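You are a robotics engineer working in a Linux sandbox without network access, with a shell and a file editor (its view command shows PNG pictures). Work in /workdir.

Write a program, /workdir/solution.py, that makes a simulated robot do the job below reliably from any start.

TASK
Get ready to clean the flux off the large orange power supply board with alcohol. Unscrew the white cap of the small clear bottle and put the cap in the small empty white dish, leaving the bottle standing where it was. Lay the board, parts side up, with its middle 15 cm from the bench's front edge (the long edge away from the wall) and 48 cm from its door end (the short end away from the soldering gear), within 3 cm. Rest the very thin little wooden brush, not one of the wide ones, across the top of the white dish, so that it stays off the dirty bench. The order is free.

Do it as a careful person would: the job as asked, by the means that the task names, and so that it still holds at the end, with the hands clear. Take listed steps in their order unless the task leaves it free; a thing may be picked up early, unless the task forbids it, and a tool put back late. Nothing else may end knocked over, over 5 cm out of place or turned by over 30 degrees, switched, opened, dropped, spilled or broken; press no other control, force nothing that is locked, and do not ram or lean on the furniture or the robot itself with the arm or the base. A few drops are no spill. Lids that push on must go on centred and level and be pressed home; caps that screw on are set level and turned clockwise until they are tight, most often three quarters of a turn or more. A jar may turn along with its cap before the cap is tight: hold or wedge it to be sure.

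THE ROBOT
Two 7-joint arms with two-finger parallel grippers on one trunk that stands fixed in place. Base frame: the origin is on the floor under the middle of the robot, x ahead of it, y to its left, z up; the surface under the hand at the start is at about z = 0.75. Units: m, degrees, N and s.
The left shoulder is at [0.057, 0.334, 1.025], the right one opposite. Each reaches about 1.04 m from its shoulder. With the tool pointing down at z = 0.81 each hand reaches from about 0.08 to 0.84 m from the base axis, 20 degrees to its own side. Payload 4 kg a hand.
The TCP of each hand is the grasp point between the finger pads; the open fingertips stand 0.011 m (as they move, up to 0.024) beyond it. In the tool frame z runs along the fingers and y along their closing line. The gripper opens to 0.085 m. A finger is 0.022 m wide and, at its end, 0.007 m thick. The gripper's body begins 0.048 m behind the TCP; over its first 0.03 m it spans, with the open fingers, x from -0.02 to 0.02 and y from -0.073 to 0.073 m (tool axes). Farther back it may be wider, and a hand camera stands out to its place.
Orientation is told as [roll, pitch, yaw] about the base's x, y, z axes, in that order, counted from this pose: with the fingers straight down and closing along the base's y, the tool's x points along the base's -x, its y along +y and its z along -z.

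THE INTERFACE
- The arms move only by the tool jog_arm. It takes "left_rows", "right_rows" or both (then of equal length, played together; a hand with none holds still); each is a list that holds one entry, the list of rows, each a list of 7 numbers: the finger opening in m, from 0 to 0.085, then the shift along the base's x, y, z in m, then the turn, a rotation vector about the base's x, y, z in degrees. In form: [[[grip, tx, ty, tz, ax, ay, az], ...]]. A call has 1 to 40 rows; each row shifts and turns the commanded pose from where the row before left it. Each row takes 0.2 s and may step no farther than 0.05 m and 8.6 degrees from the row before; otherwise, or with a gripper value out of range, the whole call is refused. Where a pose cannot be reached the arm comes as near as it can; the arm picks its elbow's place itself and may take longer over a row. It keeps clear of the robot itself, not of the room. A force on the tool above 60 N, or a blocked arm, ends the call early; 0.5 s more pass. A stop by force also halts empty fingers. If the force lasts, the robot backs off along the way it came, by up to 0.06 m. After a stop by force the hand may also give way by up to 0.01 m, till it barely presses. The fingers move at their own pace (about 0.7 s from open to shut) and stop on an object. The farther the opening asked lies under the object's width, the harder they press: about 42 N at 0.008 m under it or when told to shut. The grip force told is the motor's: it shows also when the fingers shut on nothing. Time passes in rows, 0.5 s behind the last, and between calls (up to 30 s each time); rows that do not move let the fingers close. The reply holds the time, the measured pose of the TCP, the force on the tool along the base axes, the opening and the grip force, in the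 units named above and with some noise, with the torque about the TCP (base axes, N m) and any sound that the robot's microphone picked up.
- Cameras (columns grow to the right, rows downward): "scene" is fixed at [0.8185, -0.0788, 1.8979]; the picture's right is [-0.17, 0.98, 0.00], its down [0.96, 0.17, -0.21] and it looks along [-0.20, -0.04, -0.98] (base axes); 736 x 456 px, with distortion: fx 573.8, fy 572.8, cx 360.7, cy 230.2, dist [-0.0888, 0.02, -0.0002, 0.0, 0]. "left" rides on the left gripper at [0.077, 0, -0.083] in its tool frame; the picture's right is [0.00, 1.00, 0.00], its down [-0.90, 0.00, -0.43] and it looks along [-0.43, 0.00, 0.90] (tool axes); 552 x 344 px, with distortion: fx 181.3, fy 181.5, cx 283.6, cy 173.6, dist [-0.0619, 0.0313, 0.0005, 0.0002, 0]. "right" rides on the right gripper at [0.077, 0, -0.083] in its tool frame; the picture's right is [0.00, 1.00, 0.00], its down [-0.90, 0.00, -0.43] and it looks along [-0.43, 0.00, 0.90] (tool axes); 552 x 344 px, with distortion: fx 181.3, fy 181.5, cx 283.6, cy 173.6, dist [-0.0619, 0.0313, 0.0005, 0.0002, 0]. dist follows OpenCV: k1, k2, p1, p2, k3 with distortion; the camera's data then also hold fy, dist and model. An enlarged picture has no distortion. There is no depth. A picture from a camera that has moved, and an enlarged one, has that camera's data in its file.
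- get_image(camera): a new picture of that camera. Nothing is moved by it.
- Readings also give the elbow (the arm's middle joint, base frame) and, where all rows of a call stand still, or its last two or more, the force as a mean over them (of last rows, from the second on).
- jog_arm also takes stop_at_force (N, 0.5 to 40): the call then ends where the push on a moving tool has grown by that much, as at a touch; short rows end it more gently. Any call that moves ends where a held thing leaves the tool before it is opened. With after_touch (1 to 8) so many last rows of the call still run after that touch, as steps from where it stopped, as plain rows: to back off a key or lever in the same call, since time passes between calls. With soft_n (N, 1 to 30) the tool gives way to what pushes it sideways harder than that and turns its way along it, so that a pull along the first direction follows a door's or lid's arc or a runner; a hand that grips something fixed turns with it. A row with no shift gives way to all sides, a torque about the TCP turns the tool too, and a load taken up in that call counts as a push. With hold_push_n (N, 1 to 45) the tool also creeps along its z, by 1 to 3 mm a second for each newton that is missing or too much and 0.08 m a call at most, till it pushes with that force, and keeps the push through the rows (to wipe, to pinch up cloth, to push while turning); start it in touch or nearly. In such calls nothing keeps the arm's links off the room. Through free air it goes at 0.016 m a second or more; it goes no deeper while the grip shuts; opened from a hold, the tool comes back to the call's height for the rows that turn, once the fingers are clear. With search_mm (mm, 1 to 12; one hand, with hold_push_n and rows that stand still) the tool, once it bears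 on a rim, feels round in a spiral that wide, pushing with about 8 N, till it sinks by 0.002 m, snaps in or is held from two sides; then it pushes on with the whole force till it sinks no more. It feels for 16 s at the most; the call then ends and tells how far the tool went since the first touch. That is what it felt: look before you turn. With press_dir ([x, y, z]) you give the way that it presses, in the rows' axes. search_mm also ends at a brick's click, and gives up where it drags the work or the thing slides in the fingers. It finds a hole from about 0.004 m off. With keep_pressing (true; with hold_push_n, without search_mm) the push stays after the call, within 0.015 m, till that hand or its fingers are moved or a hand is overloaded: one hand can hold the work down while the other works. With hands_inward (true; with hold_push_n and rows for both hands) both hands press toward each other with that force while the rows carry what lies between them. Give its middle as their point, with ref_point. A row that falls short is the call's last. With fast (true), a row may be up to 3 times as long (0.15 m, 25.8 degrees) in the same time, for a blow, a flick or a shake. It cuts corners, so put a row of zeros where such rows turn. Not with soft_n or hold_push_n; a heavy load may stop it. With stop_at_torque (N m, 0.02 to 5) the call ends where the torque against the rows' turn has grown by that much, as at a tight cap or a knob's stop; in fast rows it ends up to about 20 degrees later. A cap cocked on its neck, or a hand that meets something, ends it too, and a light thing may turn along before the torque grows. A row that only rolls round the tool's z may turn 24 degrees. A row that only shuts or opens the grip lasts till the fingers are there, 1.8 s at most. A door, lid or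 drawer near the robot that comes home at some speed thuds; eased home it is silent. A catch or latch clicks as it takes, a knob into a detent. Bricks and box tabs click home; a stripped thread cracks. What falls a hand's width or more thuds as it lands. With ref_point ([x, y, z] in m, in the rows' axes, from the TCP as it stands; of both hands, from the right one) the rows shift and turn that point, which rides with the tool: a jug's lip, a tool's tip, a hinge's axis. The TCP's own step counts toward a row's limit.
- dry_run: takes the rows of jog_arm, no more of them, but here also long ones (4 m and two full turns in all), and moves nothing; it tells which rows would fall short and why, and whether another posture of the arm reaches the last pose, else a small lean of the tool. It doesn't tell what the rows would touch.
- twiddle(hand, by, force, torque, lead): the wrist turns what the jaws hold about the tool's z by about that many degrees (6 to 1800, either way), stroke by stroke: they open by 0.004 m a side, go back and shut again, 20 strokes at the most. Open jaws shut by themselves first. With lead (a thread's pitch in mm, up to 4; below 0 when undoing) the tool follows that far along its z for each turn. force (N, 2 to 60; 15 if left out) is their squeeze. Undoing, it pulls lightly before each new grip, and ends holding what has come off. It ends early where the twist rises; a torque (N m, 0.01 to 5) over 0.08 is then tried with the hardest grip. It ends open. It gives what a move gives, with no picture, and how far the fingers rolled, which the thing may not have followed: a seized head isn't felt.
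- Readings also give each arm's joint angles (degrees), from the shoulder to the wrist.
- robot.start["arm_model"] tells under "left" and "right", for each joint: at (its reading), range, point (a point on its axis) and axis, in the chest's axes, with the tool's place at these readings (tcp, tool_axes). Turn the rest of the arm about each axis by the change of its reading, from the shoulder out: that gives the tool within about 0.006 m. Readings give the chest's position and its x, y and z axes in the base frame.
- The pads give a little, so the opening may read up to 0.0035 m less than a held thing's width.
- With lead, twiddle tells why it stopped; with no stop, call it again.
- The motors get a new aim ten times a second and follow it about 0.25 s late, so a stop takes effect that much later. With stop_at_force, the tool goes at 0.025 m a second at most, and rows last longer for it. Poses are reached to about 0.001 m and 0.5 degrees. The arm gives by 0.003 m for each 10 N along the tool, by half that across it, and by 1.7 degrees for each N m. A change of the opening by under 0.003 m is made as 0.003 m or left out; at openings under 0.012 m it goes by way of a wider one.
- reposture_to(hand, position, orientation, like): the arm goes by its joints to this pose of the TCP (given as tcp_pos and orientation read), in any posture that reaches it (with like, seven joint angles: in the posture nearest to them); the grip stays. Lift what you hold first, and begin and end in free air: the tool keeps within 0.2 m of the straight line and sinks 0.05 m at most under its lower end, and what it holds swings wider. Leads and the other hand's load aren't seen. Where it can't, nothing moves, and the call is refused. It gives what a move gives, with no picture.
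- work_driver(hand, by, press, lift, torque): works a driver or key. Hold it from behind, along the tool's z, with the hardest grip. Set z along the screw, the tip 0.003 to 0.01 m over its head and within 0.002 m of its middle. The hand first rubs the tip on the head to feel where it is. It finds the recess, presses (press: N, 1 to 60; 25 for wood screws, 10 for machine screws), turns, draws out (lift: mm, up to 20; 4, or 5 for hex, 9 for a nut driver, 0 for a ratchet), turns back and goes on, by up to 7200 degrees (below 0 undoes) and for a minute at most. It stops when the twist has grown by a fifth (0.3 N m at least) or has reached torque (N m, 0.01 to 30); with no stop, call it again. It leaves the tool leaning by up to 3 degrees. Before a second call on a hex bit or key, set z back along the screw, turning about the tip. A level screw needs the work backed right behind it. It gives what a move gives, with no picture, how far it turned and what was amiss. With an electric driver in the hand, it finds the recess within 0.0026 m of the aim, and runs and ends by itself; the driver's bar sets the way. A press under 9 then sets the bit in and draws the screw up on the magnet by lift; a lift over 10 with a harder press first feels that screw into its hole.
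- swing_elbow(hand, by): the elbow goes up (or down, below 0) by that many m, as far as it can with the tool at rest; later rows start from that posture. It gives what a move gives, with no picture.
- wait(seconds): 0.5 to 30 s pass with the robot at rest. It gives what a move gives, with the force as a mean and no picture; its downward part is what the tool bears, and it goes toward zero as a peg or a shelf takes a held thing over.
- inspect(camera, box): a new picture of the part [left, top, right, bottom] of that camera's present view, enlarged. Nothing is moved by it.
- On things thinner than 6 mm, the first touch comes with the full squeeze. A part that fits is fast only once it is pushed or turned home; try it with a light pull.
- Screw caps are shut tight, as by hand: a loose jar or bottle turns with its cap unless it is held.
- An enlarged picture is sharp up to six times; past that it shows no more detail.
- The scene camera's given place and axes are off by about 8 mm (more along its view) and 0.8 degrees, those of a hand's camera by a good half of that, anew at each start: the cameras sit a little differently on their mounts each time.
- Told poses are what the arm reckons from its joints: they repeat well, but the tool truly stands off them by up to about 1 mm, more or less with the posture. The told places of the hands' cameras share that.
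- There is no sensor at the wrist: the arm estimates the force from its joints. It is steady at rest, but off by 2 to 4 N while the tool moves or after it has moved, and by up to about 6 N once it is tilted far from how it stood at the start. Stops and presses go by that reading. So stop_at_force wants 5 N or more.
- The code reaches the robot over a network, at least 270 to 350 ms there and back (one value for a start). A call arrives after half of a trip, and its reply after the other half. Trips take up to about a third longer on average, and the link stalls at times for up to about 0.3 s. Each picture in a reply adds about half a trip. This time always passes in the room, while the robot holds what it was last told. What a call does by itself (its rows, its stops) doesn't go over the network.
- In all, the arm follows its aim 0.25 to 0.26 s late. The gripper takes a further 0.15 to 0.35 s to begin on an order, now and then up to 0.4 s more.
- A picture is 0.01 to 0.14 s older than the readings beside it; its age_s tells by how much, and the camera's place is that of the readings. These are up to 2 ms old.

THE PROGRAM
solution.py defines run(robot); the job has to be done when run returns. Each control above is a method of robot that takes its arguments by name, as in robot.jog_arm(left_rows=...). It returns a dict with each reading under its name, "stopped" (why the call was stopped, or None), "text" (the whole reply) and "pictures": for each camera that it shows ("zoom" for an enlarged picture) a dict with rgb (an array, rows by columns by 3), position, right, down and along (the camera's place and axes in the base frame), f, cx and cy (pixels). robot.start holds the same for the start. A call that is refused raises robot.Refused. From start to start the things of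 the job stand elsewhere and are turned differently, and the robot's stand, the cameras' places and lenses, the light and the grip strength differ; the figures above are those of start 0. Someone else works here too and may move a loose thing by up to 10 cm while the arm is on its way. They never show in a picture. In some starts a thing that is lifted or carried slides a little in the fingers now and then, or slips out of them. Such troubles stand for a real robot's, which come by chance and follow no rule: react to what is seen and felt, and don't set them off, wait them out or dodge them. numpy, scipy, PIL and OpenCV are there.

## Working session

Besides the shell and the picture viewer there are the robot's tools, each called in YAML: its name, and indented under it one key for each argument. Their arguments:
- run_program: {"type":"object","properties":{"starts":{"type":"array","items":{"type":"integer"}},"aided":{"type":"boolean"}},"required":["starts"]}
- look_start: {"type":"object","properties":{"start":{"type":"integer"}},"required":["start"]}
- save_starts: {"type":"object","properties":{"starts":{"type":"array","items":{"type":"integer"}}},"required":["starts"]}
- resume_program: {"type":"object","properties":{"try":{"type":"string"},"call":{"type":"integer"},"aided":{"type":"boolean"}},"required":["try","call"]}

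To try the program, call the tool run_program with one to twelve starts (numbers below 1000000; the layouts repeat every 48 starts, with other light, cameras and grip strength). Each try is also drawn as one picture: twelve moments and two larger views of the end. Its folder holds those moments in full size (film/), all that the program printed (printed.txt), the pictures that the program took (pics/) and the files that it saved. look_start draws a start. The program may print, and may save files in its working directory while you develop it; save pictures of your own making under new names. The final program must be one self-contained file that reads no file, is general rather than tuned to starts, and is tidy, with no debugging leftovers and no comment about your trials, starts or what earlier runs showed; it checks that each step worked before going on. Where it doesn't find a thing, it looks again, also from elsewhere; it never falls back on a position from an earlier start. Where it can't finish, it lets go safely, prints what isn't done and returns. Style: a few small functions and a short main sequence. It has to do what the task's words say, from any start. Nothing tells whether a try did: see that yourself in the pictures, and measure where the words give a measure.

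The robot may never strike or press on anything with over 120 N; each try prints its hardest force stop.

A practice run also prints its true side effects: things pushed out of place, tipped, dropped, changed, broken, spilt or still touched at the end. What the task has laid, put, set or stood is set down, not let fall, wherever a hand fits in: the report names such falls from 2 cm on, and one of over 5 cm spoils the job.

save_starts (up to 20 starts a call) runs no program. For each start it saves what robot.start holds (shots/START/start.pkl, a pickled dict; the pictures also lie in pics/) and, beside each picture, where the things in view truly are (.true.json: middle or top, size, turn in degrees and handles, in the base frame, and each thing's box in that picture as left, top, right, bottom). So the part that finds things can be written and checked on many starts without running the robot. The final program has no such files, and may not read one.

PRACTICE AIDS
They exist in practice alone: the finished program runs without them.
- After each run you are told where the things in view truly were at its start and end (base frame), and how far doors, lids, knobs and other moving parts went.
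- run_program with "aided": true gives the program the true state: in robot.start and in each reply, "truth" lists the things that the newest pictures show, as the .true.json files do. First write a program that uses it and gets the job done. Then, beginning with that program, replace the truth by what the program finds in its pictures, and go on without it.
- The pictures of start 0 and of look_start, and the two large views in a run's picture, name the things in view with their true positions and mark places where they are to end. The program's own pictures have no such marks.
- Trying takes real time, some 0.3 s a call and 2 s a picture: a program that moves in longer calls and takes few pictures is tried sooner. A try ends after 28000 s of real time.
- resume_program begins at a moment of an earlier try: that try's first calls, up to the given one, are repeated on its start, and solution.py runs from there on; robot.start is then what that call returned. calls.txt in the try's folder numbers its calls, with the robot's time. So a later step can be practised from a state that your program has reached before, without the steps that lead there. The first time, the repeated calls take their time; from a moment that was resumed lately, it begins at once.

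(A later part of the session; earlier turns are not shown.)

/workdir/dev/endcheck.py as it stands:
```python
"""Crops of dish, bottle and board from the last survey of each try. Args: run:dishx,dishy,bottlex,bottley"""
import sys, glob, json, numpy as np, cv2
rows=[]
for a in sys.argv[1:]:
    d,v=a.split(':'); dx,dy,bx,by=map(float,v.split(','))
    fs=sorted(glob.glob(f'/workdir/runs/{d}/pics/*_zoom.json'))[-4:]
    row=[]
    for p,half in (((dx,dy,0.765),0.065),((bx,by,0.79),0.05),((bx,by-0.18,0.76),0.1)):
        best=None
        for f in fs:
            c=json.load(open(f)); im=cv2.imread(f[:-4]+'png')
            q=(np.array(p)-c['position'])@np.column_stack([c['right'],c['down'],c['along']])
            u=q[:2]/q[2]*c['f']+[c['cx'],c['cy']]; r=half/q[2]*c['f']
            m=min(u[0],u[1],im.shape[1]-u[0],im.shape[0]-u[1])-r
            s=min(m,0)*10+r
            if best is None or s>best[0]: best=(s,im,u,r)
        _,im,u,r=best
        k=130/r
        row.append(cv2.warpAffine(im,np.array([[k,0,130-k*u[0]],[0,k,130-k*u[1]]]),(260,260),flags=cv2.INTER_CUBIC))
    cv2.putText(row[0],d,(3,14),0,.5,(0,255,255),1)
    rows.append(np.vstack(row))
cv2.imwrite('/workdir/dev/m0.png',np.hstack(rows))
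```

run_program:
  starts: [1008,1009,1010,1011,1012,1013,1014,1015,1016,1017,1018,1019]

```text
start 1008: the program ran to its end; ended at 345 s after 132 calls; force stops 0; side effects: none; picture: runs/020_start1008/film.png
truly, at the start (base frame, m): small clear bottle middle [0.6, 0.1, 0.78], turned -90.0 degrees; cleaning dish middle [0.585, 0.19, 0.76], turned 92.0 degrees; power supply board middle [0.831, 0.124, 0.761], turned 90.0 degrees; workbench front top [0.57, -0.12, 0.75], turned -90.0 degrees; fine flux brush middle [0.516, 0.154, 0.753], turned -178.0 degrees; lid middle [0.6, 0.1, 0.808], turned -90.0 degrees; main circuit board middle [0.908, 0.346, 0.786], turned -92.0 degrees
truly, at the end (base frame, m): small clear bottle middle [0.601, 0.099, 0.78], turned -90.0 degrees; cleaning dish middle [0.585, 0.189, 0.76], turned 92.0 degrees; power supply board middle [0.601, -0.077, 0.761], turned 90.0 degrees; workbench front top [0.57, -0.12, 0.75], turned -90.0 degrees; fine flux brush middle [0.58, 0.189, 0.773], turned -178.0 degrees; soldering iron middle [0.817, -0.605, 0.789], turned 0.0 degrees; solder reel middle [0.786, -0.678, 0.761], turned 0.0 degrees; iron stand middle [0.829, -0.605, 0.779], turned -90.0 degrees; iron cord middle [0.79, -0.772, 0.755]; brass wool tip cleaner middle [0.89, -0.678, 0.763], turned -90.0 degrees; desoldering pump middle [0.57, -0.941, 0.759], turned -90.0 degrees
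truly, parts that move: narrow ribbon cable turns from -12 (shut) to 80 (open) degrees: 2 at the start, 2 to 2 on the way, 2 at the end; tweezers leg turns from 0 (shut) to 4 (open) degrees: -0 at the start, -0 to -0 on the way, -0 at the end; wide ribbon cable turns from -12 (shut) to 80 (open) degrees: -0 at the start, -0 to -0 on the way, -0 at the end; volume shaft turns from 0 (shut) to 270 (open) degrees: 0 at the start, 0 to 0 on the way, 0 at the end; meter dial turns from 0 (shut) to 180 (open) degrees: 90 at the start, 90 to 90 on the way, 90 at the end; disc tray slides from 0 (shut) to 90 (open) mm: 0 at the start, 0 to 0 on the way, 0 at the end
All done.

start 1009: the program ran to its end; ended at 361 s after 133 calls; force stops 0; side effects: none; picture: runs/020_start1009/film.png
truly, at the start (base frame, m): small clear bottle middle [0.7, 0.05, 0.78], turned -90.0 degrees; cleaning dish middle [0.799, 0.089, 0.76], turned 59.0 degrees; power supply board middle [0.964, 0.002, 0.761], turned 90.0 degrees; workbench front top [0.67, -0.17, 0.75], turned -90.0 degrees; fine flux brush middle [0.625, 0.029, 0.753], turned -53.0 degrees; lid middle [0.7, 0.05, 0.808], turned -90.0 degrees
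truly, at the end (base frame, m): small clear bottle middle [0.701, 0.049, 0.78], turned -90.0 degrees; cleaning dish middle [0.799, 0.089, 0.76], turned 59.0 degrees; power supply board middle [0.701, -0.127, 0.761], turned 90.0 degrees; workbench front top [0.67, -0.17, 0.75], turned -90.0 degrees; fine flux brush middle [0.805, 0.085, 0.773], turned -32.0 degrees; soldering iron middle [0.917, -0.655, 0.789], turned 0.0 degrees; solder reel middle [0.886, -0.728, 0.761], turned 0.0 degrees; iron stand middle [0.929, -0.655, 0.779], turned -90.0 degrees
truly, parts that move: narrow ribbon cable turns from -12 (shut) to 80 (open) degrees: 2 at the start, 2 to 2 on the way, 2 at the end; wide ribbon cable turns from -12 (shut) to 80 (open) degrees: -0 at the start, -0 to -0 on the way, -0 at the end; volume shaft turns from 0 (shut) to 270 (open) degrees: 0 at the start, 0 to 0 on the way, 0 at the end; tweezers leg turns from 0 (shut) to 4 (open) degrees: -0 at the start, -0 to -0 on the way, -0 at the end; disc tray slides from 0 (shut) to 90 (open) mm: 0 at the start, 0 to 0 on the way, 0 at the end
All done.

start 1010: the program ran to its end; ended at 406 s after 151 calls; force stops 0; side effects: none; picture: runs/020_start1010/film.png
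truly, at the start (base frame, m): small clear bottle middle [0.65, 0.0, 0.78], turned -90.0 degrees; cleaning dish middle [0.648, 0.174, 0.76], turned 30.0 degrees; power supply board middle [0.878, -0.023, 0.761], turned 90.0 degrees; workbench front top [0.62, -0.22, 0.75], turned -90.0 degrees; fine flux brush middle [0.744, -0.254, 0.753], turned 118.0 degrees; lid middle [0.65, 0.0, 0.808], turned -90.0 degrees; player front panel middle [0.922, -0.378, 0.789], turned -5.0 degrees
truly, at the end (base frame, m): small clear bottle middle [0.651, -0.001, 0.78], turned -90.0 degrees; cleaning dish middle [0.648, 0.174, 0.76], turned 30.0 degrees; power supply board middle [0.649, -0.177, 0.761], turned 90.0 degrees; workbench front top [0.62, -0.22, 0.75], turned -90.0 degrees; fine flux brush middle [0.644, 0.169, 0.773], turned -149.0 degrees; soldering iron middle [0.867, -0.705, 0.789], turned 0.0 degrees; solder reel middle [0.836, -0.778, 0.761], turned 0.0 degrees; iron stand middle [0.879, -0.705, 0.779], turned -90.0 degrees; player top cover middle [0.937, -0.47, 0.765], turned -95.0 degrees; large cross screwdriver middle [0.874, -0.424, 0.795], turned -178.0 degrees
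truly, parts that move: narrow ribbon cable turns from -12 (shut) to 80 (open) degrees: 2 at the start, 2 to 2 on the way, 2 at the end; wide ribbon cable turns from -12 (shut) to 80 (open) degrees: -0 at the start, -0 to -0 on the way, -0 at the end; volume shaft turns from 0 (shut) to 270 (open) degrees: 0 at the start, 0 to 0 on the way, 0 at the end; tweezers leg turns from 0 (shut) to 4 (open) degrees: -0 at the start, -0 to -0 on the way, -0 at the end; meter dial turns from 0 (shut) to 180 (open) degrees: 90 at the start, 90 to 90 on the way, 90 at the end
While resting the brush across the dish: the brush is not where the survey showed it
All done.

start 1011: the program ran to its end; ended at 349 s after 131 calls; force stops 0; side effects: none; picture: runs/020_start1011/film.png
truly, at the start (base frame, m): small clear bottle middle [0.7, 0.05, 0.78], turned -90.0 degrees; cleaning dish middle [0.737, 0.277, 0.76], turned -95.0 degrees; power supply board middle [0.956, 0.086, 0.761], turned 90.0 degrees; workbench front top [0.67, -0.17, 0.75], turned -90.0 degrees; fine flux brush middle [0.652, 0.118, 0.753], turned -5.0 degrees; lid middle [0.7, 0.05, 0.808], turned -90.0 degrees
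truly, at the end (base frame, m): small clear bottle middle [0.701, 0.05, 0.78], turned -90.0 degrees; cleaning dish middle [0.737, 0.276, 0.76], turned -95.0 degrees; power supply board middle [0.701, -0.128, 0.761], turned 90.0 degrees; workbench front top [0.67, -0.17, 0.75], turned -90.0 degrees; fine flux brush middle [0.744, 0.275, 0.773], turned -4.0 degrees; soldering iron middle [0.917, -0.655, 0.789], turned 0.0 degrees; solder reel middle [0.886, -0.728, 0.761], turned 0.0 degrees; iron stand middle [0.929, -0.655, 0.779], turned -90.0 degrees
truly, parts that move: narrow ribbon cable turns from -12 (shut) to 80 (open) degrees: 2 at the start, 2 to 2 on the way, 2 at the end; wide ribbon cable turns from -12 (shut) to 80 (open) degrees: -0 at the start, -0 to -0 on the way, -0 at the end; volume shaft turns from 0 (shut) to 270 (open) degrees: 0 at the start, 0 to 0 on the way, 0 at the end; tweezers leg turns from 0 (shut) to 4 (open) degrees: -0 at the start, -0 to -0 on the way, -0 at the end; meter dial turns from 0 (shut) to 180 (open) degrees: 90 at the start, 90 to 90 on the way, 90 at the end
All done.

start 1012: the program ran to its end; ended at 348 s after 130 calls; force stops 0; side effects: none; picture: runs/020_start1012/film.png
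truly, at the start (base frame, m): small clear bottle middle [0.7, 0.0, 0.78], turned -90.0 degrees; cleaning dish middle [0.945, -0.036, 0.76], turned -139.0 degrees; power supply board middle [0.894, -0.171, 0.761], turned 90.0 degrees; workbench front top [0.67, -0.22, 0.75], turned -90.0 degrees; fine flux brush middle [0.794, 0.189, 0.753], turned 95.0 degrees; lid middle [0.7, 0.0, 0.808], turned -90.0 degrees
truly, at the end (base frame, m): small clear bottle middle [0.701, 0.0, 0.78], turned -90.0 degrees; cleaning dish middle [0.943, -0.038, 0.76], turned -138.0 degrees; power supply board middle [0.701, -0.177, 0.761], turned 90.0 degrees; workbench front top [0.67, -0.22, 0.75], turned -90.0 degrees; fine flux brush middle [0.938, -0.033, 0.773], turned 136.0 degrees; soldering iron middle [0.917, -0.705, 0.789], turned 0.0 degrees; solder reel middle [0.886, -0.778, 0.761], turned 0.0 degrees; iron stand middle [0.929, -0.705, 0.779], turned -90.0 degrees
truly, parts that move: narrow ribbon cable turns from -12 (shut) to 80 (open) degrees: 2 at the start, 2 to 2 on the way, 2 at the end; volume shaft turns from 0 (shut) to 270 (open) degrees: 0 at the start, 0 to 0 on the way, 0 at the end; disc tray slides from 0 (shut) to 90 (open) mm: 0 at the start, 0 to 0 on the way, 0 at the end; wide ribbon cable turns from -12 (shut) to 80 (open) degrees: -0 at the start, -0 to -0 on the way, -0 at the end; tweezers leg turns from 0 (shut) to 4 (open) degrees: -0 at the start, -0 to -0 on the way, -0 at the end; front ribbon cable turns from -12 (shut) to 80 (open) degrees: -0 at the start, -0 to -0 on the way, -0 at the end
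All done.

start 1013: the program ran to its end; ended at 513 s after 200 calls; force stops 0; side effects: none; picture: runs/020_start1013/film.png
truly, at the start (base frame, m): small clear bottle middle [0.7, 0.05, 0.78], turned -90.0 degrees; cleaning dish middle [0.777, 0.203, 0.76], turned 1.0 degrees; power supply board middle [0.916, -0.105, 0.762], turned 90.0 degrees; workbench front top [0.67, -0.17, 0.75], turned -90.0 degrees; fine flux brush middle [0.611, 0.123, 0.753], turned 149.0 degrees; lid middle [0.7, 0.05, 0.808], turned -90.0 degrees
truly, at the end (base frame, m): small clear bottle middle [0.701, 0.049, 0.78], turned -90.0 degrees; cleaning dish middle [0.777, 0.203, 0.76], turned 1.0 degrees; power supply board middle [0.703, -0.125, 0.761], turned 91.0 degrees; workbench front top [0.67, -0.17, 0.75], turned -90.0 degrees; fine flux brush middle [0.772, 0.203, 0.773], turned 180.0 degrees; soldering iron middle [0.917, -0.655, 0.789], turned 0.0 degrees; solder reel middle [0.886, -0.728, 0.761], turned 0.0 degrees; iron stand middle [0.929, -0.655, 0.779], turned -90.0 degrees
truly, parts that move: narrow ribbon cable turns from -12 (shut) to 80 (open) degrees: 2 at the start, 2 to 2 on the way, 2 at the end; wide ribbon cable turns from -12 (shut) to 80 (open) degrees: -0 at the start, -0 to -0 on the way, -0 at the end; volume shaft turns from 0 (shut) to 270 (open) degrees: 0 at the start, 0 to 0 on the way, 0 at the end; tweezers leg turns from 0 (shut) to 4 (open) degrees: -0 at the start, -0 to -0 on the way, -0 at the end; meter dial turns from 0 (shut) to 180 (open) degrees: 90 at the start, 90 to 90 on the way, 90 at the end
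While resting the brush across the dish: the brush is not where the survey showed it
While resting the brush across the dish: stopped in row 1 (left hand): the held thing left the tool; the commanded pose is now the measured one
While resting the brush across the dish: stopped in row 6 (left hand): the held thing left the tool; the commanded pose is now the measured one
All done.

start 1014: the program ran to its end; ended at 436 s after 157 calls; force stops 0; side effects: none; picture: runs/020_start1014/film.png
truly, at the start (base frame, m): small clear bottle middle [0.6, 0.1, 0.78], turned -90.0 degrees; cleaning dish middle [0.956, 0.087, 0.76], turned -53.0 degrees; power supply board middle [0.784, -0.082, 0.761], turned 90.0 degrees; workbench front top [0.57, -0.12, 0.75], turned -90.0 degrees; fine flux brush middle [0.571, 0.188, 0.753], turned 90.0 degrees; lid middle [0.6, 0.1, 0.808], turned -90.0 degrees
truly, at the end (base frame, m): small clear bottle middle [0.598, 0.101, 0.78], turned -92.0 degrees; cleaning dish middle [0.955, 0.087, 0.76], turned -53.0 degrees; power supply board middle [0.601, -0.078, 0.761], turned 95.0 degrees; workbench front top [0.57, -0.12, 0.75], turned -90.0 degrees; fine flux brush middle [0.952, 0.091, 0.773], turned 133.0 degrees; soldering iron middle [0.817, -0.605, 0.789], turned 0.0 degrees; solder reel middle [0.786, -0.678, 0.761], turned 0.0 degrees; iron stand middle [0.829, -0.605, 0.779], turned -90.0 degrees; iron cord middle [0.79, -0.772, 0.755]; brass wool tip cleaner middle [0.89, -0.678, 0.763], turned -90.0 degrees; desoldering pump middle [0.57, -0.941, 0.759], turned -90.0 degrees
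truly, parts that move: narrow ribbon cable turns from -12 (shut) to 80 (open) degrees: 2 at the start, 2 to 2 on the way, 2 at the end; tweezers leg turns from 0 (shut) to 4 (open) degrees: -0 at the start, -0 to -0 on the way, -0 at the end; wide ribbon cable turns from -12 (shut) to 80 (open) degrees: -0 at the start, -0 to -0 on the way, -0 at the end; volume shaft turns from 0 (shut) to 270 (open) degrees: 0 at the start, 0 to 0 on the way, 0 at the end; meter dial turns from 0 (shut) to 180 (open) degrees: 90 at the start, 90 to 90 on the way, 90 at the end; front ribbon cable turns from -12 (shut) to 80 (open) degrees: -0 at the start, -0 to -0 on the way, -0 at the end; disc tray slides from 0 (shut) to 90 (open) mm: 0 at the start, 0 to 0 on the way, 0 at the end
While laying the board in its place: stopped in row 2 (right hand): the held thing left the tool; the commanded pose is now the measured one
All done.

start 1015: the program ran to its end; ended at 410 s after 151 calls; force stops 0; side effects: none; picture: runs/020_start1015/film.png
truly, at the start (base frame, m): small clear bottle middle [0.65, 0.0, 0.78], turned -90.0 degrees; cleaning dish middle [0.777, 0.248, 0.76], turned -30.0 degrees; power supply board middle [0.904, 0.023, 0.761], turned 90.0 degrees; workbench front top [0.62, -0.22, 0.75], turned -90.0 degrees; fine flux brush middle [0.727, 0.108, 0.753], turned -78.0 degrees; lid middle [0.65, 0.0, 0.808], turned -90.0 degrees
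truly, at the end (base frame, m): small clear bottle middle [0.65, 0.0, 0.78], turned -90.0 degrees; cleaning dish middle [0.777, 0.248, 0.76], turned -30.0 degrees; power supply board middle [0.652, -0.177, 0.761], turned 90.0 degrees; workbench front top [0.62, -0.22, 0.75], turned -90.0 degrees; fine flux brush middle [0.784, 0.245, 0.773], turned -30.0 degrees; soldering iron middle [0.867, -0.705, 0.789], turned 0.0 degrees; solder reel middle [0.836, -0.778, 0.761], turned 0.0 degrees; iron stand middle [0.879, -0.705, 0.779], turned -90.0 degrees; player top cover middle [0.937, -0.47, 0.765], turned -95.0 degrees; large cross screwdriver middle [0.874, -0.424, 0.795], turned -178.0 degrees
truly, parts that move: narrow ribbon cable turns from -12 (shut) to 80 (open) degrees: 2 at the start, 2 to 2 on the way, 2 at the end; wide ribbon cable turns from -12 (shut) to 80 (open) degrees: -0 at the start, -0 to -0 on the way, -0 at the end; volume shaft turns from 0 (shut) to 270 (open) degrees: 0 at the start, 0 to 0 on the way, 0 at the end; tweezers leg turns from 0 (shut) to 4 (open) degrees: -0 at the start, -0 to -0 on the way, -0 at the end
While resting the brush across the dish: the brush is not where the survey showed it
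All done.

start 1016: the program ran to its end; ended at 349 s after 132 calls; force stops 0; side effects: none; picture: runs/020_start1016/film.png
truly, at the start (base frame, m): small clear bottle middle [0.65, 0.05, 0.78], turned -90.0 degrees; cleaning dish middle [0.626, 0.237, 0.76], turned 93.0 degrees; power supply board middle [0.897, 0.084, 0.761], turned 90.0 degrees; workbench front top [0.62, -0.17, 0.75], turned -90.0 degrees; fine flux brush middle [0.601, 0.118, 0.753], turned -161.0 degrees; lid middle [0.65, 0.05, 0.808], turned -90.0 degrees
truly, at the end (base frame, m): small clear bottle middle [0.65, 0.05, 0.78], turned -90.0 degrees; cleaning dish middle [0.626, 0.236, 0.76], turned 94.0 degrees; power supply board middle [0.652, -0.128, 0.761], turned 90.0 degrees; workbench front top [0.62, -0.17, 0.75], turned -90.0 degrees; fine flux brush middle [0.622, 0.235, 0.773], turned -176.0 degrees; soldering iron middle [0.868, -0.655, 0.789], turned 0.0 degrees; solder reel middle [0.836, -0.728, 0.761], turned 0.0 degrees; iron stand middle [0.879, -0.655, 0.779], turned -90.0 degrees; iron cord middle [0.84, -0.822, 0.755]; brass wool tip cleaner middle [0.94, -0.728, 0.763], turned -90.0 degrees
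truly, parts that move: narrow ribbon cable turns from -12 (shut) to 80 (open) degrees: 2 at the start, 2 to 2 on the way, 2 at the end; wide ribbon cable turns from -12 (shut) to 80 (open) degrees: -0 at the start, -0 to -0 on the way, -0 at the end; volume shaft turns from 0 (shut) to 270 (open) degrees: 0 at the start, 0 to 0 on the way, 0 at the end; tweezers leg turns from 0 (shut) to 4 (open) degrees: -0 at the start, -0 to -0 on the way, -0 at the end; meter dial turns from 0 (shut) to 180 (open) degrees: 90 at the start, 90 to 90 on the way, 90 at the end
All done.

start 1017: the program ran to its end; ended at 368 s after 133 calls; force stops 0; side effects: none; picture: runs/020_start1017/film.png
truly, at the start (base frame, m): small clear bottle middle [0.7, 0.05, 0.78], turned -90.0 degrees; cleaning dish middle [0.675, 0.134, 0.76], turned -148.0 degrees; power supply board middle [0.909, 0.015, 0.761], turned 90.0 degrees; workbench front top [0.67, -0.17, 0.75], turned -90.0 degrees; fine flux brush middle [0.564, 0.055, 0.753], turned 81.0 degrees; lid middle [0.7, 0.05, 0.808], turned -90.0 degrees
truly, at the end (base frame, m): small clear bottle middle [0.701, 0.049, 0.78], turned -90.0 degrees; cleaning dish middle [0.675, 0.134, 0.76], turned -148.0 degrees; power supply board middle [0.7, -0.129, 0.761], turned 90.0 degrees; workbench front top [0.67, -0.17, 0.75], turned -90.0 degrees; fine flux brush middle [0.671, 0.137, 0.773], turned 122.0 degrees; soldering iron middle [0.917, -0.655, 0.789], turned 0.0 degrees; solder reel middle [0.886, -0.728, 0.761], turned 0.0 degrees; iron stand middle [0.929, -0.655, 0.779], turned -90.0 degrees
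truly, parts that move: narrow ribbon cable turns from -12 (shut) to 80 (open) degrees: 2 at the start, 2 to 2 on the way, 2 at the end; wide ribbon cable turns from -12 (shut) to 80 (open) degrees: -0 at the start, -0 to -0 on the way, -0 at the end; volume shaft turns from 0 (shut) to 270 (open) degrees: 0 at the start, 0 to 0 on the way, 0 at the end; tweezers leg turns from 0 (shut) to 4 (open) degrees: -0 at the start, -0 to -0 on the way, -0 at the end
All done.

start 1018: the program ran to its end; ended at 362 s after 132 calls; force stops 0; side effects: none; picture: runs/020_start1018/film.png
truly, at the start (base frame, m): small clear bottle middle [0.65, 0.0, 0.78], turned -90.0 degrees; cleaning dish middle [0.538, 0.086, 0.76], turned 41.0 degrees; power supply board middle [0.891, 0.045, 0.761], turned 90.0 degrees; workbench front top [0.62, -0.22, 0.75], turned -90.0 degrees; fine flux brush middle [0.743, 0.151, 0.753], turned 34.0 degrees; lid middle [0.65, 0.0, 0.808], turned -90.0 degrees
truly, at the end (base frame, m): small clear bottle middle [0.65, 0.0, 0.78], turned -90.0 degrees; cleaning dish middle [0.538, 0.086, 0.76], turned 41.0 degrees; power supply board middle [0.651, -0.178, 0.761], turned 90.0 degrees; workbench front top [0.62, -0.22, 0.75], turned -90.0 degrees; fine flux brush middle [0.542, 0.078, 0.773], turned -50.0 degrees; soldering iron middle [0.867, -0.705, 0.789], turned 0.0 degrees; solder reel middle [0.836, -0.778, 0.761], turned 0.0 degrees; iron stand middle [0.879, -0.705, 0.779], turned -90.0 degrees; player top cover middle [0.937, -0.47, 0.765], turned -95.0 degrees; large cross screwdriver middle [0.874, -0.424, 0.795], turned -178.0 degrees
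truly, parts that move: narrow ribbon cable turns from -12 (shut) to 80 (open) degrees: 2 at the start, 2 to 2 on the way, 2 at the end; wide ribbon cable turns from -12 (shut) to 80 (open) degrees: -0 at the start, -0 to -0 on the way, -0 at the end; volume shaft turns from 0 (shut) to 270 (open) degrees: 0 at the start, 0 to 0 on the way, 0 at the end; tweezers leg turns from 0 (shut) to 4 (open) degrees: -0 at the start, -0 to -0 on the way, -0 at the end
All done.

start 1019: the program ran to its end; ended at 356 s after 131 calls; force stops 0; side effects: none; picture: runs/020_start1019/film.png
truly, at the start (base frame, m): small clear bottle middle [0.65, 0.05, 0.78], turned -90.0 degrees; cleaning dish middle [0.638, 0.174, 0.76], turned -177.0 degrees; power supply board middle [0.864, -0.039, 0.762], turned 90.0 degrees; workbench front top [0.62, -0.17, 0.75], turned -90.0 degrees; fine flux brush middle [0.745, 0.073, 0.753], turned -45.0 degrees; lid middle [0.65, 0.05, 0.808], turned -90.0 degrees
truly, at the end (base frame, m): small clear bottle middle [0.652, 0.049, 0.78], turned -90.0 degrees; cleaning dish middle [0.638, 0.174, 0.76], turned -177.0 degrees; power supply board middle [0.648, -0.127, 0.761], turned 90.0 degrees; workbench front top [0.62, -0.17, 0.75], turned -90.0 degrees; fine flux brush middle [0.645, 0.173, 0.773], turned 4.0 degrees; soldering iron middle [0.867, -0.655, 0.789], turned 0.0 degrees; solder reel middle [0.836, -0.728, 0.761], turned 0.0 degrees; iron stand middle [0.879, -0.655, 0.779], turned -90.0 degrees; iron cord middle [0.84, -0.822, 0.755]; brass wool tip cleaner middle [0.94, -0.728, 0.763], turned -90.0 degrees
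truly, parts that move: narrow ribbon cable turns from -12 (shut) to 80 (open) degrees: 2 at the start, 2 to 2 on the way, 2 at the end; wide ribbon cable turns from -12 (shut) to 80 (open) degrees: -0 at the start, -0 to -0 on the way, -0 at the end; volume shaft turns from 0 (shut) to 270 (open) degrees: 0 at the start, 0 to 0 on the way, 0 at the end; tweezers leg turns from 0 (shut) to 4 (open) degrees: -0 at the start, -0 to -0 on the way, -0 at the end; meter dial turns from 0 (shut) to 180 (open) degrees: 90 at the start, 90 to 90 on the way, 90 at the end
All done.
```

```bash
cd /workdir && sed -i 's/k=130\/r/k=100\/r/; s/130-k/100-k/g; s/(260,260)/(200,200)/; s/cv2.imwrite(.*/cv2.imwrite("\/workdir\/dev\/m0.png",np.vstack([np.hstack(rows[:len(rows)\/\/2]),np.hstack(rows[len(rows)\/\/2:])]))/' dev/endcheck.py && python dev/endcheck.py 020_start1008:0.585,0.189,0.6,0.1 020_start1009:0.799,0.089,0.7,0.05 020_start1010:0.648,0.174,0.65,0 020_start1011:0.737,0.276,0.7,0.05 020_start1012:0.943,-0.038,0.7,0 020_start1013:0.777,0.203,0.7,0.05 020_start1014:0.955,0.087,0.6,0.1 020_start1015:0.777,0.248,0.65,0 020_start1016:0.626,0.236,0.65,0.05 020_start1017:0.675,0.134,0.7,0.05 020_start1018:0.538,0.086,0.65,0 020_start1019:0.638,0.174,0.65,0.05
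```

```text
(no output)
```

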